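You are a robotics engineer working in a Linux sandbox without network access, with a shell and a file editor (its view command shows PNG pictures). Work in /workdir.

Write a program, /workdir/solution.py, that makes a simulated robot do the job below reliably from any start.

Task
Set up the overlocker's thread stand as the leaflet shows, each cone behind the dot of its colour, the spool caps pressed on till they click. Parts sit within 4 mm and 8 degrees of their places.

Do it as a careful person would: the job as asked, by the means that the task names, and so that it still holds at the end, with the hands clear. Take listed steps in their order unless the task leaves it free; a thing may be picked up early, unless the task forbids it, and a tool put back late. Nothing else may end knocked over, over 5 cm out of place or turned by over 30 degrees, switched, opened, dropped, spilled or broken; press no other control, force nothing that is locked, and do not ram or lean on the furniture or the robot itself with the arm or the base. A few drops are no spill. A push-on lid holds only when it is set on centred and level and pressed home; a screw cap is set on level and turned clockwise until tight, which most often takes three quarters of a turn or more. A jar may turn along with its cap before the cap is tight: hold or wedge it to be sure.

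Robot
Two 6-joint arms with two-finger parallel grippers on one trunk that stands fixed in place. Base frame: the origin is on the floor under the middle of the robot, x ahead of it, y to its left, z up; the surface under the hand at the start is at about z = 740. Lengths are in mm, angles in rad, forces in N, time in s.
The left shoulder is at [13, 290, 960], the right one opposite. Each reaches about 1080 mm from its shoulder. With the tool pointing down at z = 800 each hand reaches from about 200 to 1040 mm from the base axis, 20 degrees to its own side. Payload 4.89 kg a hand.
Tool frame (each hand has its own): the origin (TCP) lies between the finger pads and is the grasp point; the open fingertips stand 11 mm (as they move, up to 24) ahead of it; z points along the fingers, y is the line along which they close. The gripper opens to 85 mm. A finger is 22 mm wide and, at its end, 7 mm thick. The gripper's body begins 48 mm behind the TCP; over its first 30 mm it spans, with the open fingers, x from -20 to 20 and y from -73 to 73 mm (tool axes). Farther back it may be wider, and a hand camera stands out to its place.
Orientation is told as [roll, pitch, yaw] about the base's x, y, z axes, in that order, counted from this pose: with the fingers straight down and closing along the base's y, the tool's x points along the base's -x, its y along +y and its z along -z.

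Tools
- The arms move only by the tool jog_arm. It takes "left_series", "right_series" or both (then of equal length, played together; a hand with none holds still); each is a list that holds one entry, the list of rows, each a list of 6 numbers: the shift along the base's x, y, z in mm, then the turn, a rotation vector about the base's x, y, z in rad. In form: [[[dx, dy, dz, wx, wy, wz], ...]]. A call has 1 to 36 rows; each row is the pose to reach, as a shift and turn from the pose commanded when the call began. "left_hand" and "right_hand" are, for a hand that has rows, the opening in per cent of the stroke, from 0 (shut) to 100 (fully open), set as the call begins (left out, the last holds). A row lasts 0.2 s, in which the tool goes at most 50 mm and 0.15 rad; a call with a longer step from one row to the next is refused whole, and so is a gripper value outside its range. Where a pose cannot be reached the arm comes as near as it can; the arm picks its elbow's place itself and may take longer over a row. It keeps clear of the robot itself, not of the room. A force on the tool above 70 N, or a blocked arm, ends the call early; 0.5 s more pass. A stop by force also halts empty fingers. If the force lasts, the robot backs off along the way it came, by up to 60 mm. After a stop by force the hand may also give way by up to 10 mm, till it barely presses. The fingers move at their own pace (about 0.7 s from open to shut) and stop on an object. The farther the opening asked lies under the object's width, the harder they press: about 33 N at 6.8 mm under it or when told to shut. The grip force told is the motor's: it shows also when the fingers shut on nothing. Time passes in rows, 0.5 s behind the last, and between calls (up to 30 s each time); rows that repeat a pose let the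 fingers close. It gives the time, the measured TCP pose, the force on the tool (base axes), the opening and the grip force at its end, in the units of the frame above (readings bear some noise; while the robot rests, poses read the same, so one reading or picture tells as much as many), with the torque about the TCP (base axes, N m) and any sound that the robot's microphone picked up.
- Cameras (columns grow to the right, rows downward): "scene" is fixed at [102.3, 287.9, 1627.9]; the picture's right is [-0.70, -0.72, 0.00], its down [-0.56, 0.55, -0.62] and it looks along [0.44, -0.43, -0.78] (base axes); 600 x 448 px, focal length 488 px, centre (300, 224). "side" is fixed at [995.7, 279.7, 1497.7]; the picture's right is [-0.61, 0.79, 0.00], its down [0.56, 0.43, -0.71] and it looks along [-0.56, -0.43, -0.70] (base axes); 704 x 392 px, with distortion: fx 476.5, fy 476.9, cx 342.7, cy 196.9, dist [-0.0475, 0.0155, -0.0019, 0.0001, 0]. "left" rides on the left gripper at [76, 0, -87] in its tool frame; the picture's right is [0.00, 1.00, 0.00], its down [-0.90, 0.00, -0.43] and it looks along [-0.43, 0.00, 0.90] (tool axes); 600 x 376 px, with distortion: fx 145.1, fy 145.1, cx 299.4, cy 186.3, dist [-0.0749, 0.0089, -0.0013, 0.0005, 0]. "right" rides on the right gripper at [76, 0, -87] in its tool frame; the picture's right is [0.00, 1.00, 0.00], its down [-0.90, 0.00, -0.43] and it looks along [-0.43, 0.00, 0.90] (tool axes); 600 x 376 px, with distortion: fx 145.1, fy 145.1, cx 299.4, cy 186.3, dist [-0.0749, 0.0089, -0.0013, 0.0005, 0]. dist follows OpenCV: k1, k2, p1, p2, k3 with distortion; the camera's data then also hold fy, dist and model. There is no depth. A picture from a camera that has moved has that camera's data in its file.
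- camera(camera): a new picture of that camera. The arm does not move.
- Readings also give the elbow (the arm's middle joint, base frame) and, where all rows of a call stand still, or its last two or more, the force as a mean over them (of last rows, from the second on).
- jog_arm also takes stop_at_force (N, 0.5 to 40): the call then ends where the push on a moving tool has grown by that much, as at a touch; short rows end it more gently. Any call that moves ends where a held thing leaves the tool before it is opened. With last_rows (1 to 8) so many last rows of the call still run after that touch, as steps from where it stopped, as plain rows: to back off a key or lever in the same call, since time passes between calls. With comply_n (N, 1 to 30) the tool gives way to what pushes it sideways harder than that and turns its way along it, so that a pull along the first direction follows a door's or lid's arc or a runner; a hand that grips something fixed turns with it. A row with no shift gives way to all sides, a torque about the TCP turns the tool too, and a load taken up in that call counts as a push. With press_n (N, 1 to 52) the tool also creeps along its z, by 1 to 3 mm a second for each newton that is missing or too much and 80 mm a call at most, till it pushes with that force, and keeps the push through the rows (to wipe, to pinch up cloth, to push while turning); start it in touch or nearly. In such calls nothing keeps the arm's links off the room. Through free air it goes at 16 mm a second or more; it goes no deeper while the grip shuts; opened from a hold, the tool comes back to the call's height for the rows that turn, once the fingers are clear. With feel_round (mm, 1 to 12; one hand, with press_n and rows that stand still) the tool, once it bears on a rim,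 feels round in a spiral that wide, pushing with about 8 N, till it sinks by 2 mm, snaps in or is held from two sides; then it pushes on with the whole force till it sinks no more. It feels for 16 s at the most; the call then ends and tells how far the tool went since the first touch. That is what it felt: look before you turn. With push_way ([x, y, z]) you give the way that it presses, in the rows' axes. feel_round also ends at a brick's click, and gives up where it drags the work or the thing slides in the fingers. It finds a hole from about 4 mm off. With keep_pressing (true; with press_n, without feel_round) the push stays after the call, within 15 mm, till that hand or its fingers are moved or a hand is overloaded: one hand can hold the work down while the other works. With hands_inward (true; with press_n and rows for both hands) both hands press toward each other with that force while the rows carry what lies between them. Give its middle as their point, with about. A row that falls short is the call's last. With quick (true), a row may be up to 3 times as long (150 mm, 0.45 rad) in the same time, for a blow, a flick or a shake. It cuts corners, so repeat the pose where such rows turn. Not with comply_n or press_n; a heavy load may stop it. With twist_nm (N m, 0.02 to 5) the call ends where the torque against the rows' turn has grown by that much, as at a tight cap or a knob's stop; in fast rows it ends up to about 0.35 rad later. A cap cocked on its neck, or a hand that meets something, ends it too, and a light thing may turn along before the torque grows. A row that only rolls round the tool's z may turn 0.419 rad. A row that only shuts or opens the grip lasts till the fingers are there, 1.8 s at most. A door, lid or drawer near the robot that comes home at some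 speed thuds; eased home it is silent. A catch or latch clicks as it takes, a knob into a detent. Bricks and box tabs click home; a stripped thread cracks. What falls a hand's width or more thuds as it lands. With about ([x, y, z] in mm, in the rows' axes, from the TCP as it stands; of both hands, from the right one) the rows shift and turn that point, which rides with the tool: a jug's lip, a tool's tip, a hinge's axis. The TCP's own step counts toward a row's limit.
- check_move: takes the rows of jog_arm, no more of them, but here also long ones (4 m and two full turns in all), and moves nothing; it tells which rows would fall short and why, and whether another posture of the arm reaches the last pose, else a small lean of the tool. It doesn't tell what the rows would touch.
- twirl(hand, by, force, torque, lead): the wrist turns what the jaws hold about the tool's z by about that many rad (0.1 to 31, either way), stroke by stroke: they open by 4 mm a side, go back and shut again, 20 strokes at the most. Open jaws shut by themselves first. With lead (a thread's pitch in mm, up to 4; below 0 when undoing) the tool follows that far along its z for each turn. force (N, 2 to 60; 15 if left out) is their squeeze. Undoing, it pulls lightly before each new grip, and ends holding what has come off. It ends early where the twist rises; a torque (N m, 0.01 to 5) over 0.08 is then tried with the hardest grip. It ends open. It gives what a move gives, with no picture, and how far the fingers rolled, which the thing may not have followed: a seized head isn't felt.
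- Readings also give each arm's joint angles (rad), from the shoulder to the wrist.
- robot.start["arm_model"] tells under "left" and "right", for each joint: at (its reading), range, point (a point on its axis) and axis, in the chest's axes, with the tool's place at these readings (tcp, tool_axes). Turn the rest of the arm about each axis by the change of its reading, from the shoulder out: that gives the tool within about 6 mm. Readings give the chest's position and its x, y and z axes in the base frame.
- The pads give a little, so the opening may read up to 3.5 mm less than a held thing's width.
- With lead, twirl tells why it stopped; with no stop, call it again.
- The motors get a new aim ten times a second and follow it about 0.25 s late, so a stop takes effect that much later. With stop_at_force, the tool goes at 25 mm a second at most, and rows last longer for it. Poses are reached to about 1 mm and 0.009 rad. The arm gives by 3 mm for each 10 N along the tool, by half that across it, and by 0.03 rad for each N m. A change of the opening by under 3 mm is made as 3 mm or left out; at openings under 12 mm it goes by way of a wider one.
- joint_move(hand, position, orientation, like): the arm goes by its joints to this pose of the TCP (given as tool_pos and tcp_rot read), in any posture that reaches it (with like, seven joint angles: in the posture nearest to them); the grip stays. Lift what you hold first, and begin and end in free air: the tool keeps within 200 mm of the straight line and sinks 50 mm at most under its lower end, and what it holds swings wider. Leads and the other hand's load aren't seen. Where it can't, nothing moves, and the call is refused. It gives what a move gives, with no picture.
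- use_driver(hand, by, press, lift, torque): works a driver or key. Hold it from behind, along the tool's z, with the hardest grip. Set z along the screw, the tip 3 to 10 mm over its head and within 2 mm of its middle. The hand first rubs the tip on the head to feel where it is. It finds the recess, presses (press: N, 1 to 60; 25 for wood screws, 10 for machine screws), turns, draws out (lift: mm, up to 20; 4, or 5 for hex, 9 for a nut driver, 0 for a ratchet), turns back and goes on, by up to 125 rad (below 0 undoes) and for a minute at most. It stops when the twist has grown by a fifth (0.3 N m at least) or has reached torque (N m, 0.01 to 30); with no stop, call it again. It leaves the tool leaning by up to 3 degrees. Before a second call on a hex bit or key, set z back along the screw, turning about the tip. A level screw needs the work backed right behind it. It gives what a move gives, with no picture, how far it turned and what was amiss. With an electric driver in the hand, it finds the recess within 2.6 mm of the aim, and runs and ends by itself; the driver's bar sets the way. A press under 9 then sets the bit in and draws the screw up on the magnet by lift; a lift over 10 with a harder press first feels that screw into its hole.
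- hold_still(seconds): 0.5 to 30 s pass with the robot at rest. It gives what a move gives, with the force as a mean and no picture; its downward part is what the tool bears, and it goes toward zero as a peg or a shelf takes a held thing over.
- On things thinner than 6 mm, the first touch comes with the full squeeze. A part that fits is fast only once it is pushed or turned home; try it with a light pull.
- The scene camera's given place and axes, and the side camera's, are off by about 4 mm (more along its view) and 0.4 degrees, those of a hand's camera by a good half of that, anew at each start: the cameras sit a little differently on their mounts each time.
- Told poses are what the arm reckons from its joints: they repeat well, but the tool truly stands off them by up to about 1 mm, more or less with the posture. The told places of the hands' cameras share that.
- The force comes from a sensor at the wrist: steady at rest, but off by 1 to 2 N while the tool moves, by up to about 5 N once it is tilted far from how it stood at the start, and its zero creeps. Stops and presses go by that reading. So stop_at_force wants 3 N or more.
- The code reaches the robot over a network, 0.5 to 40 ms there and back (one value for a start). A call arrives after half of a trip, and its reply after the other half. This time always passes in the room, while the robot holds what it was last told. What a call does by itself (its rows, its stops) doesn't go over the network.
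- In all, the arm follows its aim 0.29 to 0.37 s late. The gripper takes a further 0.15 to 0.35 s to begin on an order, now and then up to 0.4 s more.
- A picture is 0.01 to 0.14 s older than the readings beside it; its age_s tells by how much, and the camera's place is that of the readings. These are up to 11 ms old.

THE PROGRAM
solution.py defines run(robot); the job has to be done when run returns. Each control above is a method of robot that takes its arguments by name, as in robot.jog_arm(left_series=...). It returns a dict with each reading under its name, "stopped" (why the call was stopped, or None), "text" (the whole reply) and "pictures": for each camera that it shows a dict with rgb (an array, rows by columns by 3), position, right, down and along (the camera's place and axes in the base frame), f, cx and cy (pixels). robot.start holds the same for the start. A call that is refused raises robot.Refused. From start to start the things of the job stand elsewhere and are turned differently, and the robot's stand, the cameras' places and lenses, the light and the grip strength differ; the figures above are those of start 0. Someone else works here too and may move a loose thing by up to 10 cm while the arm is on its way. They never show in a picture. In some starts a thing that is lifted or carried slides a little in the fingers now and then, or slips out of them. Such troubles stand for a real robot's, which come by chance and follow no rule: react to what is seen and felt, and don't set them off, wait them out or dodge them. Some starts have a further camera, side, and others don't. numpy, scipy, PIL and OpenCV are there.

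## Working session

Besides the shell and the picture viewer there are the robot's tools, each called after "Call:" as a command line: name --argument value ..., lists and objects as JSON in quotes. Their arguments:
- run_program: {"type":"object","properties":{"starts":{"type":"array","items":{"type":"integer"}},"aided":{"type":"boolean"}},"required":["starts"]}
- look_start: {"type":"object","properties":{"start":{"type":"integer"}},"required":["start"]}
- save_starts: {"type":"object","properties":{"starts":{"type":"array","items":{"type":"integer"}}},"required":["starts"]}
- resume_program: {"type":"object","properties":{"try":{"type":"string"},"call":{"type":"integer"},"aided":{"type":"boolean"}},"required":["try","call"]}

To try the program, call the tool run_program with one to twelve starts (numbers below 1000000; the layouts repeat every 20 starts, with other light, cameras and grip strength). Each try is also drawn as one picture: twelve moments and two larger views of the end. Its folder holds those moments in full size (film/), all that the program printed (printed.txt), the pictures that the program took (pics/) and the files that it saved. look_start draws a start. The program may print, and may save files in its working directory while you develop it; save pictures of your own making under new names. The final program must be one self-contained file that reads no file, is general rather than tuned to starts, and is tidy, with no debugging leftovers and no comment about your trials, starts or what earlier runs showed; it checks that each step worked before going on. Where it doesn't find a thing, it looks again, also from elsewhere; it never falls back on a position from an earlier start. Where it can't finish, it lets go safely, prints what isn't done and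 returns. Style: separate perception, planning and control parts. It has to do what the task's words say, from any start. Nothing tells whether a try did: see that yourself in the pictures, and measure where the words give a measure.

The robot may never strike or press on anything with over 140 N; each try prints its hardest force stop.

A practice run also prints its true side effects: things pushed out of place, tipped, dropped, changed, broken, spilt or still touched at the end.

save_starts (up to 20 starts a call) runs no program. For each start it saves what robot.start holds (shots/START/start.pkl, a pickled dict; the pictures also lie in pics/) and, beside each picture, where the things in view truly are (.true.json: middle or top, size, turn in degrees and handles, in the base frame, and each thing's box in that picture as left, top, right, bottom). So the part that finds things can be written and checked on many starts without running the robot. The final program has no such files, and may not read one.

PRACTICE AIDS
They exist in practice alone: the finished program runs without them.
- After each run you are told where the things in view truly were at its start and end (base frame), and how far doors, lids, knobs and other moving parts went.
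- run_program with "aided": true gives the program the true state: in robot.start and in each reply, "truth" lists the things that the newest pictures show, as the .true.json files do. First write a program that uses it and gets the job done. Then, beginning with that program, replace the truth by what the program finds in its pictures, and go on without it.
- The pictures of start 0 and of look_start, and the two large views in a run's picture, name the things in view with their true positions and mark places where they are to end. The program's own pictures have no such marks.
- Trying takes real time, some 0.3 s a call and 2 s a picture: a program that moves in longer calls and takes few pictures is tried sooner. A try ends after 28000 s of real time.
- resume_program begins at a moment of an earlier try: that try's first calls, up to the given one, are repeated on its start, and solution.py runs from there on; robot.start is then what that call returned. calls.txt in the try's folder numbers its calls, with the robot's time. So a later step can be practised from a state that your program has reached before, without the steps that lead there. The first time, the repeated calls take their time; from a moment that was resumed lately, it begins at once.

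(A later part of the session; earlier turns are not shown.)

```bash
cd /workdir && cat src/e_control.py; sed -n 1,300p src/f_job.py
```

```text
# ======================================================================================
# Control
# ======================================================================================

MOST_ROWS = 36      # in one call


class Mishap(Exception):
    """Something did not go as planned."""


class OutOfReach(Mishap):
    """The arm cannot get there."""


class DeadEnd(Mishap):
    """No picture shows the part, or there is no way to take hold of it or to fit it."""


class Dropped(Mishap):
    """The part has left the fingers."""

    def __init__(self, shape):
        super().__init__(f"the {shape.name} slipped out of the fingers")
        self.shape = shape


class Arm:
    """One arm with its gripper and camera."""

    def __init__(self, robot, name):
        self.robot, self.name = robot, name
        self.side = 1 if name == "left" else -1
        root = np.add(robot.start["arm_model"][name]["point"][0], robot.start["chest position"])
        self.workspace = Workspace(root, self.side)
        self.mount = Pose()
        self.load = None    # the held part, with its pose in the tool frame
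        self.width = 0      # of the held part
        self.snapped = False
        self._note(robot.start)

    def _note(self, reply):
        self.snapped |= "snap" in reply.get("text", "")
        if self.name + "_tool_pos" in reply:
            rotation = Rotation.from_euler("xyz", reply[self.name + "_tcp_rot"]).as_matrix()
            self.pose = Pose(reply[self.name + "_tool_pos"], rotation @ DOWN)
            self.gap = float(reply[self.name + "_finger_gap"])
        if self.load and (self.gap < self.width - 4 or "left the tool" in (reply.get("stopped") or "")):
            shape, self.load = self.load.shape, None
            raise Dropped(shape)

    def _series(self, poses):
        rows = [[*map(float, pose.p - self.pose.p), *map(float, self.pose.turn_to(pose))] for pose in poses]
        return {self.name + "_series": [rows]}

    def _jog(self, poses, opening=None, **options):
        if opening is not None:
            options[self.name + "_hand"] = float(np.clip(opening / 0.85, 0, 100))
        try:
            reply = self.robot.jog_arm(**self._series(poses), **options)
        except self.robot.Refused as refusal:
            raise Mishap(f"a move was refused: {refusal}") from refusal
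        self._note(reply)
        return reply["stopped"]

    def held(self):
        """The held part as it stands in the room."""
        return self.load and Thing(self.load.shape, self.pose * self.load.pose)

    def body(self, opening=None):
        """Points on the hand and on its load, in the tool frame."""
        skins = [hand_skin(round(gap)) for gap in (self.gap, opening) if gap is not None]
        return np.concatenate(skins + ([self.load.bulk()] if self.load else []))

    def look(self):
        reply = self.robot.camera(camera=self.name)
        self._note(reply)
        return View(reply["pictures"][self.name], self.pose, self.gap, self.mount)

    def reaches(self, pose, rise=0):
        """Whether the arm gets to the pose, to that much above it and a little to either side."""
        aside = 6 * unit((pose.p - self.workspace.root) * [1, 1, 0])
        above = pose.shifted(rise * Z)
        poses = self.workspace.between(self.pose, above, 300, 0.8)[1:]
        first = len(poses)
        poses += [above.shifted(aside), above.shifted(-aside), pose.shifted(-aside), pose.shifted(aside)]
        try:
            text = self.robot.check_move(**self._series(poses))["text"]
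        except self.robot.Refused:
            return False
        short_rows = re.findall(r"\d+", text.split("(")[0])
        return all(int(row) < first for row in short_rows) and "no clear" not in text

    def _rows(self, path, step):
        """The path from where the arm is, cut into steps that it can make."""
        rows = []
        for start, end in zip([self.pose, *path], path):
            count = max(np.linalg.norm(end.p - start.p) / step, np.linalg.norm(start.turn_to(end)) / 0.14)
            rows += [start.toward(end, share) for share in np.linspace(0, 1, int(count) + 2)[1:]]
        return rows

    def move(self, path, opening=None, step=30):
        """Goes through the poses in free air."""
        end, rest = path[-1], [*path, path[-1]]
        for _ in range(8):
            rows = self._rows(rest, step)
            stopped, rest = self._jog(rows[:MOST_ROWS], opening), rows[MOST_ROWS:]
            if stopped:
                raise Mishap(f"the {self.name} arm was stopped: {stopped}")
            if not rest:
                break
        if np.linalg.norm(self.pose.p - end.p) > 4:
            self._jog([self.pose.toward(end, share) for share in (0.3, 0.6, 1, 1)])
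        if np.linalg.norm(self.pose.p - end.p) > 8:
            raise Mishap(f"the {self.name} arm fell short")

    def rise(self, height, step=30):
        self.move([self.pose.shifted(height * Z)], step=step)

    def aim(self, pose, point=np.zeros(3), tolerance=0.5):
        """Brings a point of the tool frame exactly to where it is in that pose.

        The joints ignore very short moves, so each correction takes a run-up.
        """
        run_up = 8 * turn(self.workspace.bearing(pose) * Z) @ [0.6, 0.8, 0.4]
        for _ in range(3):
            miss = pose.apply(point) - self.pose.apply(point)
            if np.linalg.norm(miss[:2]) < tolerance and abs(miss[2]) < 3:
                return
            self.move([pose.shifted(run_up), pose.shifted(run_up), pose])

    def feel(self, shift, force, step=5.0):
        """Goes straight by the shift till the push has grown by the force; tells whether it did."""
        shares = np.linspace(0, 1, min(MOST_ROWS, int(np.linalg.norm(shift) / step) + 1) + 1)[1:]
        poses = [self.pose.shifted(share * shift) for share in shares]
        return self._jog(poses, stop_at_force=force) is not None

    def lower(self, distance, force, step=5.0):
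        return self.feel(-distance * Z, force, step)

    def open(self, opening):
        self.load = None
        self._jog([self.pose], opening)

    def shut(self):
        self._jog([self.pose], 0)
        return self.gap


# ======================================================================================
# Job
# ======================================================================================

ATTEMPTS = 14       # at one step
OVER_CONES, OVER_ALL = 66, 155  # heights above the mat
SETBACKS = (Mishap, ValueError, LookupError)    # the latter two: a fit to a picture broke down
TOUCH = 6           # the force that counts as a touch
# Where a part is tried, across and along the jaws, if it does not go in where it is aimed.
TAPS = ([(0, 0)],
        [(0, 0), (1.6, 0), (-1.6, 0), (0.8, 1.4), (-0.8, -1.4), (-0.8, 1.4), (0.8, -1.4)],
        [(3.2, 0), (-3.2, 0), (2.4, 1.4), (-2.4, -1.4), (2.4, -1.4), (-2.4, 1.4), (0, 2.8), (0, -2.8)],
        [(0, 0), (4.8, 0), (-4.8, 0), (4, 1.4), (-4, -1.4), (4, -1.4), (-4, 1.4), (6.4, 0), (-6.4, 0)])


@dataclass(eq=False)
class Step:
    """One part's way onto the stand."""
    shape: Shape
    seat: Pose              # on the base
    entry: float            # how far it slides in or on
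    needs: object = None    # the step whose part it goes on
    done: bool = False

    def __str__(self):
        return f"{self.shape.name} at {self.seat.p[1]:+.0f} mm along the base"


def steps_for(base, dots):
    """The leaflet's steps; each row is filled from the end that is far from its parts."""
    foot = BASE_HEIGHT - HOLE_DEPTH
    top = foot + SPINDLE.height
    layers = [([SPINDLE] * 4, foot, HOLE_DEPTH, 1), ([HOLDER] * 4, BASE_HEIGHT, top - BASE_HEIGHT, -1),
              ([CONES[dot] for dot in dots], BASE_HEIGHT + 4, top - BASE_HEIGHT - 4, 1),
              ([CAP] * 4, top - 14, 14, -1)]
    steps, below = [], [None] * 4
    for shapes, height, entry, side in layers:
        below = [Step(shape, Pose((SPINDLE_X, y, height)), entry, needs)
                 for shape, y, needs in zip(shapes, SLOTS, below)]
        steps += sorted(below, key=lambda step: side * (base.pose * step.seat).p[1])
    mast = Step(MAST, Pose((MAST_X, 0, foot)), HOLE_DEPTH)
    return [*steps, mast, Step(GUIDE, Pose((MAST_X, 0, foot + MAST.height - 16)), 16, mast)]


class Job:
    def __init__(self, robot):
        self.left, self.right = Arm(robot, "left"), Arm(robot, "right")
        self.arm = None     # the one at work; the other is parked
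        self.scene = None
        self.steps = []
        self.missing = {}   # for each shape that has gone astray, where it was last

    # ---- Getting about ----

    def over_all(self):
        """The height above the mat that clears whatever may stand there, seen or not."""
        return OVER_ALL + BASE_HEIGHT * all(thing.shape is not MAST for thing in self.scene.things())

    def travel(self, pose, opening=None, floor=None):
        """Goes to the pose; the empty hand passes over the floor's height, a load only over what is there."""
        arm, scene = self.arm, self.scene
        floor = self.over_all() if floor is None else floor
        if arm.load:
            floor = 0 if len(scene.loose) + len(scene.fitted) + 1 >= len(self.steps) else OVER_CONES
        terrain = Terrain(scene, scene.things(), scene.level + floor)
        arm.move(arm.workspace.route(arm.pose, pose, arm.body(opening), terrain, bool(arm.load)), opening)

    def look_at(self, point, distance, yaw=None, tilt=0, opening=None, aside=0, floor=None):
        arm, scene = self.arm, self.scene
        floor = floor or self.over_all()
        yaw = -arm.side * np.pi / 2 if yaw is None else yaw
        hanging = max(0, arm.load.skin()[:, 2].max() - 20) if arm.load else 0
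        terrain = Terrain(scene, scene.things(), scene.level + floor + hanging)
        poses = arm.workspace.viewpoints(np.array(point), distance * Z - aside * X, yaw, tilt, terrain,
                                         round(opening or arm.gap))
        pose = next((pose for pose in poses[:8] if arm.reaches(pose)), None)
        if pose is None:
            raise OutOfReach("no viewpoint is in reach")
        self.travel(pose, opening)
        return arm.look()

    def park(self):
        if self.arm:
            x, y, z = self.scene.home
            self.travel(Pose((np.clip(x - 50, 420, 550), y + 430 * self.arm.side, z + 300), DOWN))
            self.arm = None

    def use(self, arm):
        if arm is not self.arm:
            self.park()
            self.arm = arm

    def arms_for(self, point):
        """Both arms, the better suited first."""
        aside = point[1] - self.scene.base.pose.p[1]
        in_reach_of_both = abs(aside) < 60 and point[0] > 380
        if self.arm and (in_reach_of_both or np.linalg.norm((point - self.arm.pose.p)[:2]) < 120):
            left_first = self.arm is self.left
        else:
            left_first = aside > -60 if point[0] > 380 else point[1] > 0
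        return (self.left, self.right) if left_first else (self.right, self.left)

    # ---- Getting to know the table ----

    def look_for_base(self):
        for x, y in ((520, 0), (740, 0), (380, 0), (620, 200), (620, -200)):
            views = []
            for arm in (self.left, self.right) if y >= 0 else (self.right, self.left):
                lookout = Pose((x, y + 280 * arm.side, TABLE_LEVEL + 320), DOWN)
                arm.move([arm.pose.at_height(lookout.p[2]), lookout], 85)
                views.append(arm.look())
            found = [base for view in views if (base := find_base(view, (x + 40, y), (320, 400)))]
            if found:
                return max(found, key=lambda base: base.score)
        raise Mishap("the base was not found")

    def survey(self, arm):
        """Pictures of that arm's side of the table."""
        self.use(arm)
        x, y, z = self.scene.home
        return [self.look_at((x + ahead, y + aside * arm.side, z), 300, 0, opening=85)
                for ahead, aside in ((-120, 340), (20, 280), (-110, 120))]

    def calibrate_camera(self, arm):
        """Finds how the camera really sits, from views all round the base; gives the colours of its dots."""
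        self.use(arm)
        across = -arm.side * np.pi / 2
        for _ in range(3):
            top = self.scene.base.pose.apply(BASE_HEIGHT * Z)
            floor = OVER_CONES if self.scene.rack else OVER_ALL
            views = [self.look_at(top, distance, yaw, tilt, floor=floor) for distance, yaw, tilt in (
                (270, -across, 0), (240, 0, 0.5), (240, across, 0.5), (190, across, 0))]
            base, mount = calibrate(self.scene.base, views)
            if base.score > 0.55:
                self.scene.base, arm.mount = base, mount
                return read_dots(base, views)
            self.relocate_base()
        raise Mishap(f"the {arm.name} camera could not be calibrated")

    def relocate_base(self):
        for ahead in (0, -80, 60):
            view = self.look_at(self.scene.base.pose.p + ahead * X, 300, 0)
            if self.scene.find_pushed_base([view]):
                return
        raise Mishap("the base was not found again")

    def get_to_know_table(self):
        scene = self.scene = Scene(self.look_for_base())
        self.use(self.left)
        views = {arm: self.survey(arm) for arm in (self.right, self.left)}
        if not scene.find_rack(views[self.left]):
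            scene.find_rack(views[self.right])
        for arm in (self.right, self.left):
            dots = self.calibrate_camera(arm)
            for view in views[arm]:
                view.camera = view.told * arm.mount
        scene.level = scene.base.pose.p[2]
        scene.take_stock(views[self.right] + views[self.left])
        self.steps = steps_for(scene.base, dots)

    def open_seats(self, shape):
        """The seats that a part of that shape could have fallen into."""
        def alike(other):
            return other is shape or (other in CONES.values() and shape in CONES.values())
        return [self.scene.base.pose * step.seat for step in self.steps
                if alike(step.shape) and not step.done and (not step.needs or step.needs.done)]

    def sweeps(self, near):
        """Pictures of the table round that point, then of both its sides, each with the area they show."""
        x, y, z = self.scene.home
        near = np.array([np.clip(near[0], x - 200, x + 110), near[1], z])
        first, second = self.arms_for(near)
        self.use(first)
        yield [self.look_at(near + shift, 250, 0, opening=85) for shift in (
            (20, 70 * first.side, 0), (40, -70 * first.side, 0), (-80, 0, 0))], near[:2], (170, 220)
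        for arm in (first, second):
            yield self.survey(arm), (x - 20, y + 310 * arm.side), (300, 370)

    def hunt(self, shape, near):
        """Yields matches for a part that has gone missing near the point, the likeliest first."""
        scene, doubtful = self.scene, []
        for views, middle, reach in self.sweeps(near):
            if not scene.follow_base(views):
                scene.find_pushed_base(views)
            if shape in RODS:
                scene.find_pushed_rack(views)
            found = scene.find_strays(shape, views, middle, reach, self.open_seats(shape))
            yield from (part for part in found[:2] if part.plausible)
            doubtful += [part for part in found if not part.plausible]
        yield from sorted(doubtful, key=lambda part: -part.score)[:3]

    # ---- Picking ----

    def locate(self, shape):
        """A part of that shape; whatever has gone astray is sought first."""
        scene = self.scene
        while self.missing:
            part = self.seek(*self.missing.popitem())
            if part and part.shape is shape:
                return part
        parts = [thing for thing in scene.loose if thing.shape is shape]
        part = min(parts, default=None,     # a fallen one goes first, else the farthest
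                   key=lambda part: (len(part.setbacks), part.pose.axis[2] > 0.8, -part.distance(scene.base)))
        part = part or self.seek(shape, scene.base.pose.p)
        if part is None:
            raise DeadEnd(f"no {shape.name} was found")
        return part

    def seek(self, shape, near):
        """Finds one more part of that shape and notes it in the scene; None if there is none."""
        for match in self.hunt(shape, near):
            part = self.examine(match)
            if part:
                self.scene.loose.append(foot_toward(part, near) if shape is MAST else part)
                return self.scene.loose[-1]
            self.scene.phantoms.append(match)
        return None

    def views_round(self, point):
        """Close pictures of the point from several sides, as far as the arms get there."""
        views = []
        for arm in self.arms_for(point):
            self.use(arm)
            for yaw, tilt in ((0, 0.6), (-np.pi / 2, 0.6), (-np.pi / 2, 0)):
                with contextlib.suppress(Mishap):
                    views.append(self.look_at(point, 170, yaw * arm.side, tilt, 60, floor=OVER_CONES))
            if len(views) > 1:
                break
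        return views

    def examine(self, match):
        """Looks at a match from several sides; gives the part if it is real."""
        scene = self.scene
        scene.loose.append(match)
        try:
            views = self.views_round(match.centre)
            part = views and scene.examine(match, views, self.open_seats(match.shape))
        finally:
            scene.loose.remove(match)
        return part if part and part.plausible else None

    def is_seated(self, part, step):
        seat = self.scene.base.pose * step.seat
        turned = 0 if part.shape is not GUIDE else abs(wrap(part.pose.yaw - seat.yaw))
        return np.linalg.norm(part.pose.p - seat.p) < 3.5 and max(turned, part.tilt) < 0.1

    def measure(self, part, views, slack):
        """Updates the part's pose from the views, unless the newest shows that it has gone."""
        others = self.scene.things(but=part)
        seen = refine(part, views[-1:], (slack, slack, 0.7, 0.02, 0.02, 0.05), others)
        if seen.score < (0.17 if part.shape in RODS else 0.25) or seen.distance(part) > 2 * slack:
            return False
        if part.shape is SPINDLE and part.pose.axis[2] > 0.99:
            views = views[:1]   # the nearer views show it end-on, and less exactly
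        settled = max((self.scene.settle(start, views, others, self.open_seats(part.shape))
                       for start in (part, seen)), key=lambda fit: fit.score)
        unspun = turn_between(part.pose.axis, settled.pose.axis) @ part.pose.R
        part.pose = Pose(settled.pose.p, unspun) if part.shape.round else settled.pose
        part.score = settled.score
        return part.plausible

    def forget(self, part):
        """Notes that the part is not where, or not how, it was thought to be."""
        self.scene.loose.remove(part)
        self.missing[part.shape] = part.centre

    def note_setback(self, part, tool, patience):
        """Notes a grip that failed; after more than so many, the part is doubted and sought anew."""
        part.setbacks += (tool,)
        if len(part.setbacks) > patience:
            self.forget(part)
            self.scene.phantoms.append(part)

    def confirm(self, part, views, slack):
        if not self.measure(part, views, slack):
            self.forget(part)
            raise Mishap(f"the {part.shape.name} is no longer there")

    def close_in(self, part):
        """Measures the part from close above, a standing mast from a little aside; gives that view."""
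        rules, tall = part.shape.handling, part.shape.height * abs(part.pose.axis[2])
        yaw, aside = (0, 40) if tall > 120 else (None, 0)
        view = self.look_at(part.centre, 150 + tall / 2, yaw, 0, rules.width + rules.spare, aside, OVER_CONES)
        self.confirm(part, [view], 4)
        return view

    def prepare(self, part, step=None, near=None):
        """Closes in with an arm that can take the part to the step's seat or, failing that, to the mat.

        Gives the plan and the close view, or twice None.
        """
        first, second = self.arms_for(part.centre)
        turns = [(first, True), (second, True)]
        if step and goes_straight(part):
            turns = [(first, False), (second, True), (first, True)]
        for arm, mat_will_do in turns:
            self.use(arm)
            with contextlib.suppress(OutOfReach):
```

```bash
cd /workdir && sed -n 300,600p src/f_job.py; cat dev/rv.py; cat dev/res.sh
```

```text
            with contextlib.suppress(OutOfReach):
                view = self.close_in(part)
                part.pose = facing_down(part, self.scene.base.pose)
                planner = Planner(self.scene, arm.workspace, arm.reaches, part)
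                plan = step and planner.to_seat(self.scene.base.pose * step.seat, step.entry + HOVER + 10)
                if not plan and mat_will_do:
                    plan = planner.to_mat(part.centre if near is None else near)
                if plan:
                    return plan, view
        return None, None

    def pick(self, part, plan, view):
        arm, grip = self.arm, plan.grip
        tips = (part.pose * plan.pick).apply(fingertip_depth(grip.opening) * Z)
        reach = part.skin()[:, 2].max() if part.shape is not GUIDE else part.centre[2] + 10
        hover = max(40, reach - tips[2] + 20)
        self.travel((part.pose * plan.pick).shifted(hover * Z), grip.opening, floor=0)
        views = [view, arm.look()]
        self.confirm(part, views, 1.5)
        target = part.pose * plan.pick
        if np.linalg.norm(arm.pose.turn_to(target)) > 0.2:
            self.forget(part)
            raise Mishap(f"the {part.shape.name} lies otherwise than it seemed")
        arm.aim(target.shifted(hover * Z), tolerance=0.7)
        if arm.lower(arm.pose.p[2] - target.p[2], TOUCH):
            if arm.pose.p[2] > target.p[2] + 4:
                self.note_setback(part, target, 3)
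                raise Mishap(f"the fingers met something over the {part.shape.name}")
            arm.rise(2)
        self.confirm(part, [*views, arm.look()], 1.5)
        before = arm.pose.inverse() * part.pose
        if not -grip.give < arm.shut() - grip.width < 2:
            self.note_setback(part, target, 1)
            raise Mishap(f"the jaws shut to {arm.gap:.0f} mm on the {part.shape.name}")
        self.scene.loose.remove(part)
        arm.load, arm.width = Thing(part.shape, squared(before, plan.pick.inverse())), arm.gap
        way = part.pose.axis if part.shape in RODS and part.pose.axis[2] > 0.96 else Z
        arm.move([arm.pose.shifted(self.way_out(part) * way)], step=12)

    def way_out(self, part):
        """How far straight up the part must go to be free of whatever it stands in or on."""
        terrain = Terrain(self.scene, self.scene.things(), self.scene.level)
        return max(0, terrain.depth(part.bulk(), 2)) + 15

    # ---- Placing ----

    def hover_over(self, step, plan, picked):
        """Carries the load over its seat and measures both; gives the part's pose when seated."""
        arm, scene, confirmed = self.arm, self.scene, False
        for _ in range(4):
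            spin = plan.place * plan.pick.inverse()
            tool = scene.base.pose * step.seat * spin * arm.load.pose.inverse()
            self.travel(tool.shifted((step.entry + HOVER) * Z))
            view = arm.look()
            if abs(arm.gap - arm.width) > 1.5:
                arm.load.pose = arm.pose.inverse() * arm.held().pose.shifted(-HOVER * Z)
                raise Mishap(f"the {step.shape.name} has shifted in the fingers")
            seen = measure_load(view, Thing(step.shape, arm.pose * picked), scene.things())
            arm.load.pose = arm.pose.inverse() * seen.pose
            if scene.follow_base([view], seen) or confirmed:
                return scene.base.pose * step.seat * spin
            before = scene.base.centre
            self.relocate_base()
            confirmed = np.linalg.norm(scene.base.centre - before) < 2
        raise Mishap("the base does not stay put")

    def insert(self, step, plan):
        """Lowers the load into its seat, feeling round for it if need be."""
        arm, picked = self.arm, self.arm.load.pose
        for taps in TAPS:
            seated = self.hover_over(step, plan, picked)
            tool = seated * arm.load.pose.inverse()
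            along = unit(tool.R[:, 1] * [1, 1, 0])
            for a, b in taps:
                offset = a * np.cross(along, Z) + b * along
                arm.aim(tool.shifted(offset + (step.entry + 10) * Z), arm.load.pose.p)
                if self.slide_home(step, seated.p[2]):
                    return
                arm.rise(max(5, seated.p[2] + step.entry + 10 - arm.held().pose.p[2]))
        raise DeadEnd(f"the {step.shape.name} does not go into its seat")

    def slide_home(self, step, level):
        """Lowers the load, and presses a cap; tells whether it went in or on."""
        arm = self.arm

        def short():
            return arm.held().pose.p[2] - level

        arm.lower(short() + 10, TOUCH)
        if short() > step.entry - 7:
            return False
        if step.shape is CAP:
            for force in (25, 35):
                if not arm.snapped:
                    arm.lower(force * 0.7, force, step=1)
            return arm.snapped
        if short() > 4:
            arm.lower(short() + 6, 2 * TOUCH, step=3)
        return True

    def let_go(self, opening, top):
        """Opens the jaws and lifts them over that height."""
        arm = self.arm
        arm.open(opening)
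        arm.rise(max(20, top + 45 - arm.pose.p[2]))

    def set_down(self, hold, spot, opening):
        arm = self.arm
        tool = spot * hold
        sag = max(0, spot.apply(arm.load.shape.skin)[:, 2].min() - tool.apply(arm.load.skin())[:, 2].min())
        self.travel(tool.shifted((25 + sag) * Z))
        arm.lower(35 + sag, TOUCH / 2, step=3)
        part = arm.held()
        self.let_go(opening, part.skin()[:, 2].max())
        settled = part if part.shape in RODS else self.examine(part)    # it may have tipped over
        if settled:
            self.scene.loose.append(settled)
        else:
            self.missing[part.shape] = part.centre

    def check_seated(self, step):
        """Whether the part shows in its seat, from where the hand is or from another side."""
        scene = self.scene
        for second_look in (False, True):
            seat = scene.base.pose * step.seat
            view = self.look_at(seat.p + 60 * Z, 200, 0, floor=OVER_CONES) if second_look else self.arm.look()
            part = refine(Thing(step.shape, seat), [view], (1, 1, 1.5, 0.01, 0.01, 0.02), scene.things())
            if part.score > PLAUSIBLE and self.is_seated(part, step):
                return True
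        return False

    # ---- The steps ----

    def make_room(self, part):
        """Frees a part that no grip suits: a twin goes first, a neighbour is taken away, or it is pushed."""
        part.setbacks += (None,)
        if any(other.shape is part.shape and not other.setbacks for other in self.scene.loose):
            return
        for other in self.in_the_way(part):
            away = part.centre + 200 * unit((other.centre - part.centre) * [1, 1, 0])
            plan, view = self.prepare(other, near=away)
            if plan:
                self.pick(other, plan, view)
                self.set_down(plan.place, plan.spot, plan.grip.opening)
                return
        self.shove(part)

    def in_the_way(self, part):
        """The part's loose neighbours, the nearest first, if it could be gripped without them."""
        neighbours = [other for other in self.scene.loose if other is not part and part.gap_to(other) < 90
                      and not (other.shape in RODS and other.pose.axis[2] > 0.95)]
        cleared = copy.copy(self.scene)
        cleared.loose = [thing for thing in self.scene.loose if thing not in neighbours]
        if neighbours and any(Planner(cleared, arm.workspace, lambda *_: True, part).to_mat(part.centre)
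                              for arm in (self.left, self.right)):
            return sorted(neighbours, key=part.gap_to)
        return []

    def shove(self, part):
        """Pushes the part into the open with shut fingers."""
        for arm in self.arms_for(part.centre):
            self.use(arm)
            plan = Planner(self.scene, arm.workspace, arm.reaches, part).shove()
            if plan:
                start, shift = plan
                hover = np.ptp(part.skin()[:, 2]) + 25
                self.travel(start.shifted(hover * Z), 0, floor=0)
                arm.aim(start.shifted(hover * Z), tolerance=0.7)
                self.forget(part)
                if arm.lower(hover, TOUCH):
                    arm.rise(2)
                arm.feel(shift, TOUCH)
                arm.move([arm.pose.shifted(-5 * unit(shift))])
                arm.rise(hover)
                self.missing[part.shape] = arm.pose.p
                return
        self.forget(part)
        raise DeadEnd(f"no grip suits the {part.shape.name}")

    def attempt(self, step):
        """Takes a part to its seat, or at least a stage toward that; tells whether it is seated."""
        scene = self.scene
        part = self.locate(step.shape)
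        if self.is_seated(part, step) and step.shape is not CAP:
            scene.loose.remove(part)
            return True
        plan, view = self.prepare(part, step)
        if plan is None:
            self.make_room(part)
            return False
        arm = self.arm
        self.pick(part, plan, view)
        if plan.spot:
            self.set_down(plan.place, plan.spot, plan.grip.opening)
            return False
        arm.snapped = False
        try:
            self.insert(step, plan)
        except Dropped:
            if not (arm.snapped and step.shape is CAP):
                raise
        except Mishap:
            self.put_aside(plan)
            raise
        seat = scene.base.pose * step.seat
        self.let_go(plan.grip.opening, seat.p[2] + max(step.shape.height, step.entry))
        if arm.snapped if step.shape is CAP else self.check_seated(step):
            return True
        self.missing[step.shape] = seat.p
        raise Mishap(f"the {step.shape.name} does not show in its seat")

    def put_aside(self, plan):
        arm, rules = self.arm, self.arm.load.shape.handling
        arm.rise(self.way_out(arm.held()))
        planner = Planner(self.scene, arm.workspace, arm.reaches, arm.held())
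        landing = planner.landing(plan.grip, (rules.rights or rules.rests)[0], arm.pose.p)
        if landing:
            self.set_down(*landing, plan.grip.opening)

    def free_hand(self):
        """Lowers what the hand still holds till it touches, lets go and lifts the hand."""
        arm = self.arm
        if arm is None:
            return
        if arm.load:
            arm.lower(170, TOUCH)
        arm.open(min(85, arm.gap + 22) if arm.gap > 5 else 45)
        arm.rise(max(10, self.scene.level + 150 - arm.pose.p[2]))

    def recover(self, mishap):
        """Notes what has gone astray and frees the hand."""
        arm = self.arm
        if isinstance(mishap, Dropped):
            self.missing[mishap.shape] = arm.pose.p
        elif arm and arm.load:
            self.missing[arm.load.shape] = arm.pose.p
        for _ in range(2):
            with contextlib.suppress(Mishap):
                return self.free_hand()

    def carry_out(self, step):
        dead_ends = 0
        for _ in range(ATTEMPTS):
            try:
                if self.attempt(step):
                    step.done = True
                    self.scene.fitted.append((step.shape, step.seat))
                    return
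            except SETBACKS as mishap:
                print(f"{step}: {mishap}")
                self.recover(mishap)
                dead_ends += isinstance(mishap, DeadEnd)
                if dead_ends == 3:
                    return

    def run(self):
        try:
            self.get_to_know_table()
        except SETBACKS as mishap:
            print(f"Not done: the whole stand, because {mishap}")
            return
        # Each step gets a second chance before the guide comes over the cones.
        for step in (*self.steps[:-2] * 2, *self.steps[-2:] * 2):
            if not step.done and (step.needs is None or step.needs.done):
                self.carry_out(step)
        with contextlib.suppress(Mishap):
            self.park()
        for step in self.steps:
            if not step.done:
                print(f"Not done: {step}")


def facing_down(part, base):
    """The part's pose, spun so that its x points downward or, if it is round and upright, as the base's."""
    axis = part.pose.axis
    if not part.shape.round and (part.shape is GUIDE or axis[2] > 0.9):
        return part.pose
    wish = base.R[:, 0] if abs(axis[2]) > 0.995 else -Z
    x = unit(wish - (wish @ axis) * axis)
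    return Pose(part.pose.p, np.c_[x, np.cross(axis, x), axis])


def foot_toward(rod, point):
    """A fallen rod with two like ends, taken to have toppled away from the point."""
    nearer = np.linalg.norm((rod.top - point)[:2]) < np.linalg.norm((rod.pose.p - point)[:2])
    return end_for_end(rod) if rod.pose.axis[2] < -0.5 or (rod.pose.axis[2] < 0.5 and nearer) else rod


def squared(measured, planned):
    """A part's pose in the tool frame once the pads have centred and aligned it."""
    pads = 12 * Z
    error = measured * planned.inverse()
    pitch = turn(Pose().turn_to(error) * Y)
    return Pose((error.apply(pads) - pitch @ pads) * [1, 0, 1], pitch) * planned


def run(robot):
    Job(robot).run()
"""helpers to replay dev-hook data: L=load(run); v=view(L[i]); T=things(L[i])"""
import pickle,glob,os,time,sys
for f in sorted(glob.glob('/workdir/src/[a-f]_*.py')): exec(compile(open(f).read(),f,'exec'))
np.set_printoptions(precision=1,suppress=True,linewidth=220)
SH={s.name:s for s in [BASE,RACK,SPINDLE,HOLDER,CAP,MAST,GUIDE,*CONES.values()]}
def load(run):
    L=pickle.load(open(f'/workdir/runs/{run}/data.pkl','rb'))
    for l in L:
        if l['pic']['rgb'].ndim<3: l['pic']['rgb']=cv2.imdecode(l['pic']['rgb'],1)
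    return L
def view(l,mount=None):
    v=View(l['pic'],Pose(*l['pose']),l['gap'],mount or Pose(*l['mount'])); v.rgb=l['pic']['rgb']; return v
def things(l): return [Thing(SH[n],Pose(p,R)) for n,p,R in l['things']]
def truth(l,name): return [t for t in l['truth'] or [] if t['name']==name]
def draw(v,things,crop=(0,0,600,376),z=1,label=''):
    x0,y0,x1,y1=crop
    im=cv2.resize((255*(v.rgb[y0:y1,x0:x1,::-1]/255)**.7).astype(np.uint8),None,fx=z,fy=z,interpolation=cv2.INTER_CUBIC)
    f=lambda uv: ((uv-[x0,y0]+.5)*z-.5)
    for t in things:
        P,N=v.outline(t,[o for o in things if o is not t])
        for q in f(v.project(P)):
            if np.abs(q).max()<5000: cv2.circle(im,(int(round(q[0])),int(round(q[1]))),1 if z>1.5 else 0,(0,255,0),-1)
    cv2.putText(im,str(label),(3,14),0,0.5,(255,0,255),1)
    return im
def sheet(ims,cols,out='a.png'):
    ims=list(ims)
    while len(ims)%cols: ims.append(ims[0]*0)
    cv2.imwrite('/workdir/pics/'+out,np.vstack([np.hstack(ims[k:k+cols]) for k in range(0,len(ims),cols)]))
def show(run,idx,crop=(150,40,450,280),z=2,cols=3,over=True):
    L=load(run) if isinstance(run,str) else run
    sheet([draw(view(L[i]),things(L[i]) if over else [],crop,z,i) for i in idx],cols)
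def fmt(x):
    if x is None: return 'None'
    return '%s@%s ax%s s%.2f'%(x.shape.name,x.centre,np.round(x.pose.axis*100).astype(int),x.score)
def ortho(v,x0,x1,y0,y1,z,res=1.0):
    xs=np.arange(x0,x1,res); ys=np.arange(y0,y1,res)
    P=np.stack(np.meshgrid(xs,ys,[z],indexing='ij'),-1)[:,:,0]
    im=sample(np.ascontiguousarray(v.rgb[:,:,::-1]),v.project(P)); im=(255*(im/255.)**.7).astype(np.uint8)
    for x in range(int(np.ceil(x0/100))*100,int(x1),100): im[int((x-x0)/res),::5]=(255,0,255); cv2.putText(im,str(x),(0,int((x-x0)/res)),0,.35,(0,0,255))
    for y in range(int(np.ceil(y0/100))*100,int(y1),100): im[::5,int((y-y0)/res)]=(255,0,255); cv2.putText(im,str(y),(int((y-y0)/res),10),0,.35,(0,0,255))
    return im
def pics(run,t0,t1): return [int(l.split()[2]) for l in open(f'/workdir/runs/{run}/log.txt') if ' pic ' in l and t0<=float(l.split()[0])<=t1]
def scene_of(run,l,but=None):
    T=things(l); sc=Scene(T[0]); k=[t.shape for t in T].index(RACK)
    sc.fitted=[(t.shape,T[0].pose.inverse()*t.pose) for t in T[1:k]]; sc.rack=T[k]; sc.loose=T[k+1:]
    m=[x for x in open(f'/workdir/runs/{run}/log.txt') if 'stock mat@' in x]
    m=m[-1].split('[')[1].split(']')[0].split() if m else sc.rack.pose.p[:2]+[-100,-275]
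    sc.mat=Thing(MAT,Pose((float(m[0]),float(m[1]),sc.level-9))); sc.leaflet_x=sc.mat.pose.p[0]+180
    return sc
TN={'base':'thread stand base','mast':'square mast'}
def err(x,l):
    n=x.shape.name; n=TN.get(n,'overlocker cone' if n.endswith(' cone') else n)
    T=[t for ll in l for t in truth(ll,n)]
    if not T: return ''
    c=x.pose.apply([-19,0,10]) if x.shape is GUIDE else x.centre
    t=min(T,key=lambda t:np.linalg.norm(c-t['centre'])); return ' err%s t%s'%(c-t['centre'],t['tilt'])
#!/bin/bash
# res.sh run t0 [missing python list] [forget list]
cd /workdir; ./build.sh dev; echo "RUN,T0,MISSING,FORGET='$1',$2,${3:-[]},${4:-[]}" >> solution.py; cat dev/resume.py >> solution.py
grep " $2 s" runs/$1/calls.txt
```

View /workdir/pics/a.png

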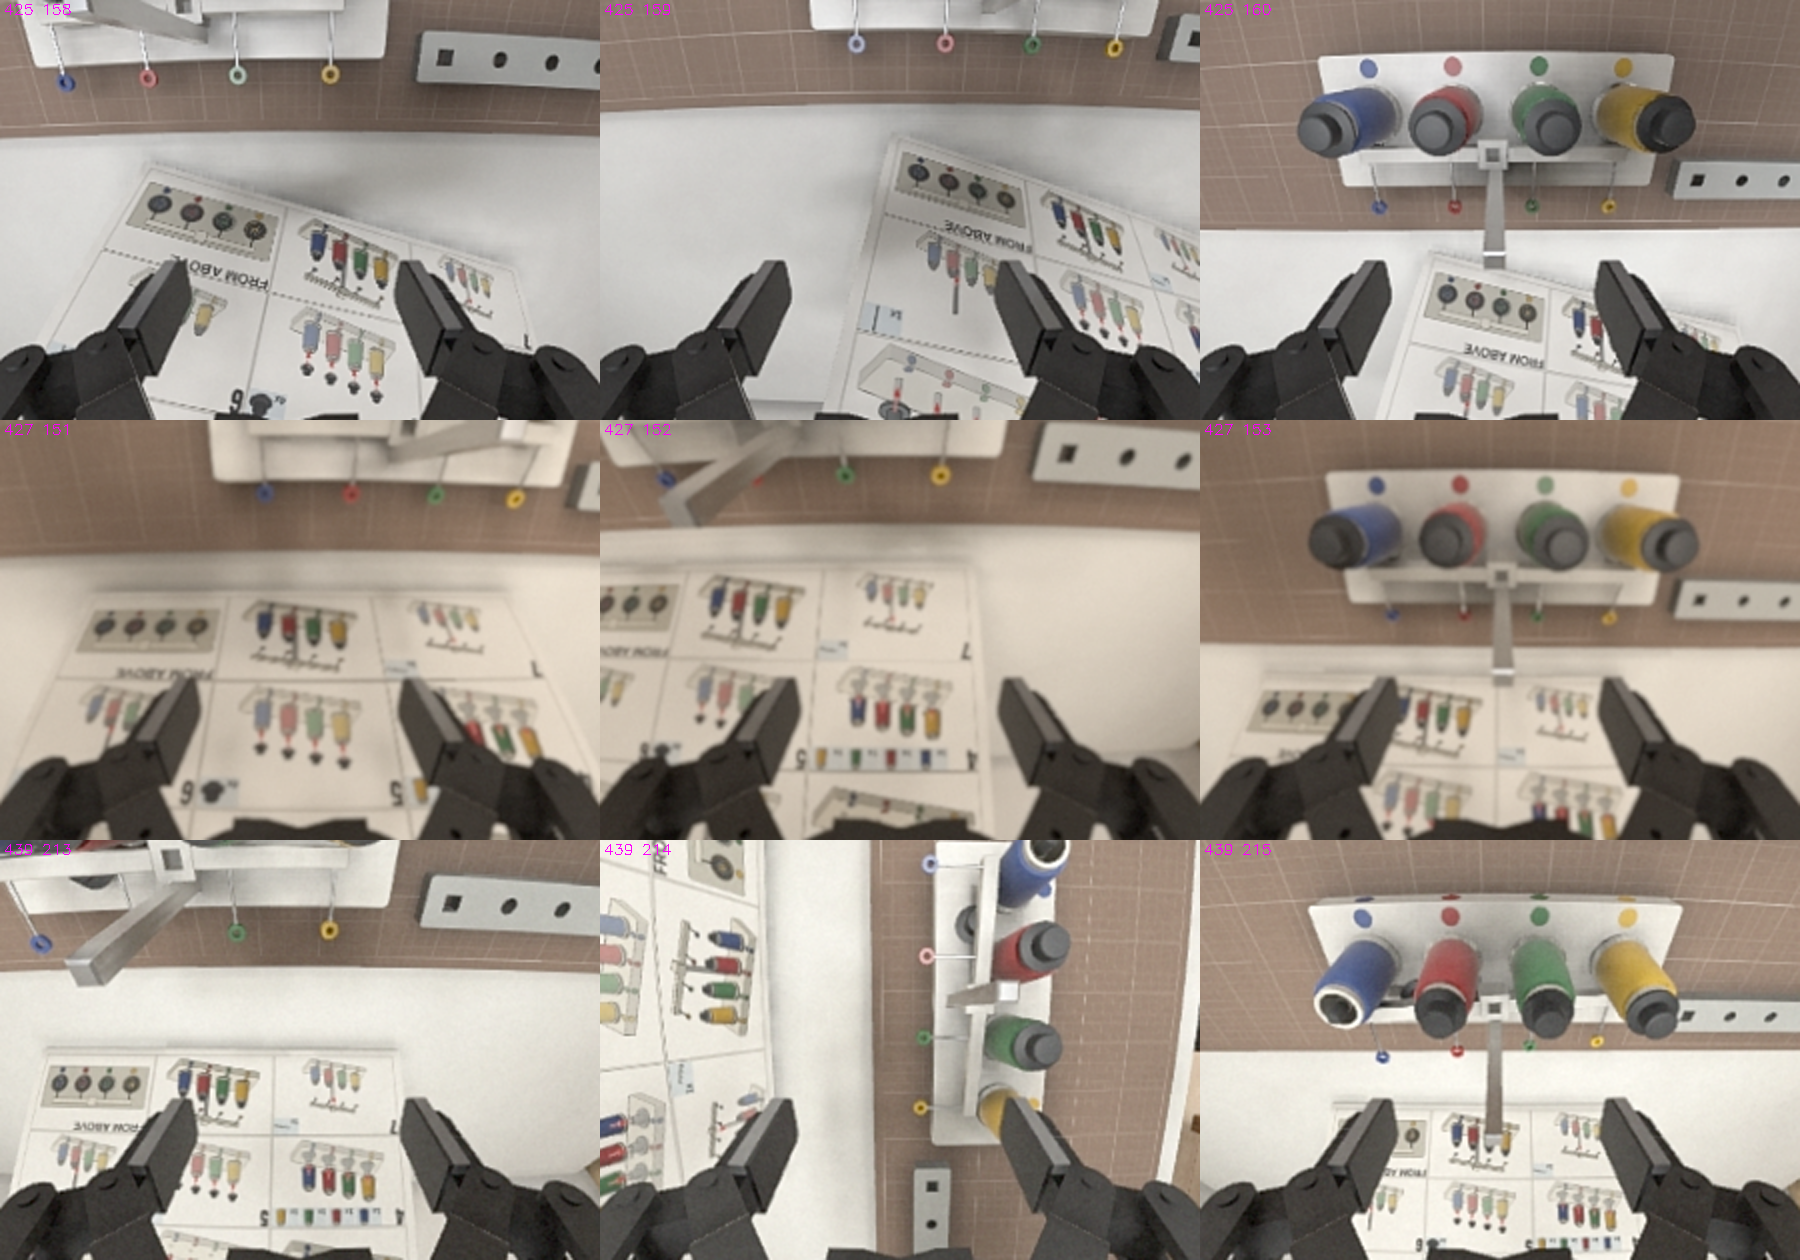

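```bash
cd /workdir && cat dev/lg.sh; dev/lg.sh 036_start439 985 1200 200 | head -90
```

```text
#!/bin/bash
# lg.sh run t0 t1 [width] : condensed log
awk -v a=$2 -v b=$3 '$1>=a && $1<=b' /workdir/runs/$1/log.txt | grep -v "   pic\|jog.*\] gap [0-9.]* $\|changed by as much\|follow_base True\|attempt .*True\|^[0-9.]* locate\|^[0-9.]* pick \[\|slide_home\|  ! " | sed 's/ cpu[0-9.]*//; s/  */ /g; s/\[ /[/g; s/ mm along the base//; s/, \[View[^]]*\], [0-9.]*//' | cut -c1-${4:-230}
989.4 measure_load [View, spool cap@[787.5 -71.9 882.4] ax[0 1 100] s0.00 (err [0.5 -0.9 0.4] tilt 0)] -> spool cap@[787.5 -71.9 883. ] ax[0 1 100] s0.50 (err [0.5 -0.9 1. ] tilt 0)
1000.1 jog r 18 [787.7, -71.2, 870.5] [-0.009, 0.002, 1.833] F [-1.6, -1.0, 24.6] gap 20.3 ['heard: snap']
1000.1 short -1.9 spool cap@[788. -71.4 846.7] ax[-1 0 100] s0.00 (err [-0. -0.4 -1.3] tilt 0)
1007.8 measure [spool cap@[816.7 -104.2 784.2] ax[0 0 100] s0.87 (err [29.7 -32.2 -63.8] tilt 0)] -> True
1007.8 to_seat -> None
1022.2 measure [spool cap@[815.5 -103.8 784.4] ax[0 0 100] s0.81 (err [28.5 -31.8 -63.6] tilt 0)] -> True
1022.2 to_seat -> None
1022.2 to_mat -> None
1038.6 measure [spool cap@[816.7 -104.1 784.2] ax[0 0 100] s0.86 (err [29.7 -32.1 -63.8] tilt 0)] -> True
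1038.6 to_seat -> None
1038.6 to_mat -> None
1038.6 in_the_way [spool cap@[816.7 -104.1 784.2] ax[0 0 100] s0.86 (err [29.7 -32.1 -63.8] tilt 0)] -> []
1038.6 shove -> None
1048.2 shove -> None
1048.2 PRINT spool cap at -96: no grip suits the spool cap
1064.7 find_strays -> [spool cap@[816.1 -103.9 784. ] ax[0 0 100] s0.73 (err [29.1 -31.9 -64. ] tilt 0)]
1081.7 examine -> spool cap@[816.2 -103.8 783.7] ax[0 0 100] s0.76 (err [29.2 -31.8 -64.3] tilt 0)
1086.8 measure [spool cap@[816.3 -104.1 784. ] ax[0 0 100] s0.86 (err [29.3 -32.1 -64. ] tilt 0)] -> True
1086.8 to_seat -> None
1101.6 measure [spool cap@[815.6 -103.8 784.2] ax[0 0 100] s0.83 (err [28.6 -31.8 -63.8] tilt 0)] -> True
1101.6 to_seat -> None
1101.6 to_mat -> None
1117.8 measure [spool cap@[816.5 -104.1 784. ] ax[0 0 100] s0.87 (err [29.5 -32.1 -64. ] tilt 0)] -> True
1117.8 to_seat -> None
1117.8 to_mat -> None
1117.8 in_the_way [spool cap@[816.5 -104.1 784. ] ax[0 0 100] s0.87 (err [29.5 -32.1 -64. ] tilt 0)] -> []
1117.8 shove -> None
1127.3 shove -> None
1127.3 PRINT spool cap at -96: no grip suits the spool cap
1143.8 find_strays -> [spool cap@[816.2 -103.8 784. ] ax[0 0 100] s0.72 (err [29.2 -31.8 -64. ] tilt 0)]
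1159.6 examine -> spool cap@[816.3 -103.9 783.7] ax[0 0 100] s0.75 (err [29.3 -31.9 -64.3] tilt 0)
1164.7 measure [spool cap@[816.5 -104.1 784. ] ax[0 0 100] s0.86 (err [29.5 -32.1 -64. ] tilt 0)] -> True
1164.7 to_seat -> None
1179.4 measure [spool cap@[815.7 -103.5 782.7] ax[-5 7 100] s0.85 (err [28.7 -31.5 -65.3] tilt 0)] -> True
1179.4 to_seat -> None
1179.4 to_mat -> None
1195.9 measure [spool cap@[816.3 -104.2 784. ] ax[0 0 100] s0.85 (err [29.3 -32.2 -64. ] tilt 0)] -> True
1195.9 to_seat -> None
1195.9 to_mat -> None
1195.9 in_the_way [spool cap@[816.3 -104.2 784. ] ax[0 0 100] s0.85 (err [29.3 -32.2 -64. ] tilt 0)] -> []
1195.9 shove -> None
```

```bash
cd /workdir && for r in $(ls runs | cut -c1-3 | sort -u); do n=$(ls -d runs/${r}_* 2>/dev/null | wc -l); f=$(cat runs/${r}_*/log.txt 2>/dev/null | grep -c FAULT); s=$(cat runs/${r}_*/log.txt 2>/dev/null | grep "PRINT.*slipped" | sed 's/.*: the //; s/ slipped.*//; s/^[a-z]* cone$/cone/' | sort | uniq -c | tr -s ' ' | tr '\n' ','); echo "$r n=$n fault=$f $s"; done 2>/dev/null | tail -28; cat dev/fault.py; dev/lg.sh 036_start426 480 630 220 | head -40
```

```text
006 n=1 fault=0 
007 n=1 fault=0 
008 n=3 fault=0 
009 n=12 fault=0 
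010 n=1 fault=0 
011 n=1 fault=0 
012 n=4 fault=0  1 cone holder, 1 spool cap,
013 n=2 fault=7  2 cone, 2 cone holder, 1 mast, 3 spindle,
014 n=4 fault=21  3 cone, 3 cone holder, 1 mast, 6 spindle, 5 spool cap, 3 thread guide,
015 n=4 fault=0  1 thread guide,
016 n=6 fault=30  7 cone, 5 cone holder, 2 mast, 10 spindle, 6 spool cap, 1 thread guide,
020 n=3 fault=0 
021 n=2 fault=0 
022 n=4 fault=0  1 cone holder,
023 n=10 fault=0  2 cone, 1 spindle, 1 thread guide,
024 n=10 fault=0  2 cone, 1 spindle,
025 n=8 fault=37  5 cone, 7 cone holder, 3 mast, 8 spindle, 11 spool cap, 4 thread guide,
026 n=1 fault=0 
027 n=1 fault=0 
028 n=1 fault=0 
029 n=8 fault=49  10 cone, 15 cone holder, 3 mast, 11 spindle, 11 spool cap, 3 thread guide,
030 n=8 fault=37  10 cone, 7 cone holder, 2 mast, 6 spindle, 10 spool cap, 5 thread guide,
031 n=10 fault=0  1 cone,
032 n=1 fault=0 
033 n=1 fault=0 
034 n=10 fault=0  1 cone holder,
035 n=1 fault=0 
036 n=10 fault=45  23 cone, 10 cone holder, 1 mast, 7 spindle, 3 spool cap, 6 thread guide,


# ---- fault injection: open the gripper during some carries ----
import random
_F=dict(rng=None,seen=set())
FAULT=dict(spindle=0.2,holder=0.25,cone=0.45,cap=0.2,mast=0.3,guide=0.4)
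def _fault(s,k):
    job=_S['job']; arm=job.arm
    if _F['rng'] is None: _F['rng']=random.Random(str(s.start['left_tool_pos'])+str(np.asarray(s.start['pictures']['left']['rgb']).sum()))
    rng=_F['rng']
    if not (arm and arm.load) or 'stop_at_force' in k: return k
    rows=k[arm.name+'_series'][0]; key=len(job.scene.fitted),arm.load.shape.name
    if len(rows)<12 or key in _F['seen']: return k
    _F['seen'].add(key)
    if rng.random()>FAULT[arm.load.shape.name.split()[-1]]: return k
    n=rng.randrange(1,len(rows)); rep=s.r.jog_arm(**{arm.name+'_series':[rows[:n]]})
    if rep['stopped']: return {arm.name+'_series':[[[0]*6]]}
    d=np.array(rows[n])-rows[n-1]; d[3:]=0
    s.r.jog_arm(**{arm.name+'_series':[[list(map(float,d*i*0.6)) for i in (1,2,3)]],arm.name+'_hand':(arm.width+14)/0.85})
    print('FAULT',arm.load.shape.name,'row',n,'of',len(rows),rep[arm.name+'_tool_pos'])
    arm.width=200
    return {arm.name+'_series':[[[0]*6]]}
484.8 short 1.0 blue cone@[738.2 -85. 811.3] ax[0 0 100] s0.00 (err [0.2 1. 1.3] tilt 0)
487.6 check_seated [blue cone at -96] -> True
491.7 measure [red cone@[695.6 210.6 782.1] ax[0 0 100] s0.87 (err [0.6 0.6 0.1] tilt 0)] -> True
491.7 to_seat -> Plan lean 0.00 above True w 40 give 3.5 spot None
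494.5 measure [red cone@[695.5 210.5 782.4] ax[0 0 100] s0.85 (err [0.5 0.5 0.4] tilt 0)] -> True
497.3 measure [red cone@[695.4 210.5 782.6] ax[0 0 100] s0.82 (err [0.4 0.5 0.6] tilt 0)] -> True
500.9 PRINT FAULT red cone row 10 of 24 [625.9, 98.1, 834.5]
505.6 PRINT red cone at -32: the red cone slipped out of the fingers
518.3 find_strays -> [red cone@[658.8 93.9 770.5] ax[99 13 -3] s0.30 (err [-9.2 -0.1 -11.5] tilt 66)]
537.6 find_strays -> [red cone@[658.7 92.5 770.3] ax[100 -6 4] s0.34 (err [-9.3 -1.5 -11.7] tilt 66)]
561.4 find_strays -> [red cone@[665.9 74.5 793.7] ax[-97 -22 -7] s0.28 (err [-2.1 -19.5 11.7] tilt 66)]
588.7 examine -> red cone@[659.5 92.5 770.3] ax[100 -2 -7] s0.17 (err [-8.5 -1.5 -11.7] tilt 66)
606.6 examine -> red cone@[658.7 94.9 769.8] ax[99 14 -7] s0.17 (err [-9.3 0.9 -12.2] tilt 66)
624.2 examine -> red cone@[664.8 73.6 793.8] ax[-100 5 -7] s0.04 (err [-3.2 -20.4 11.8] tilt 66)
```

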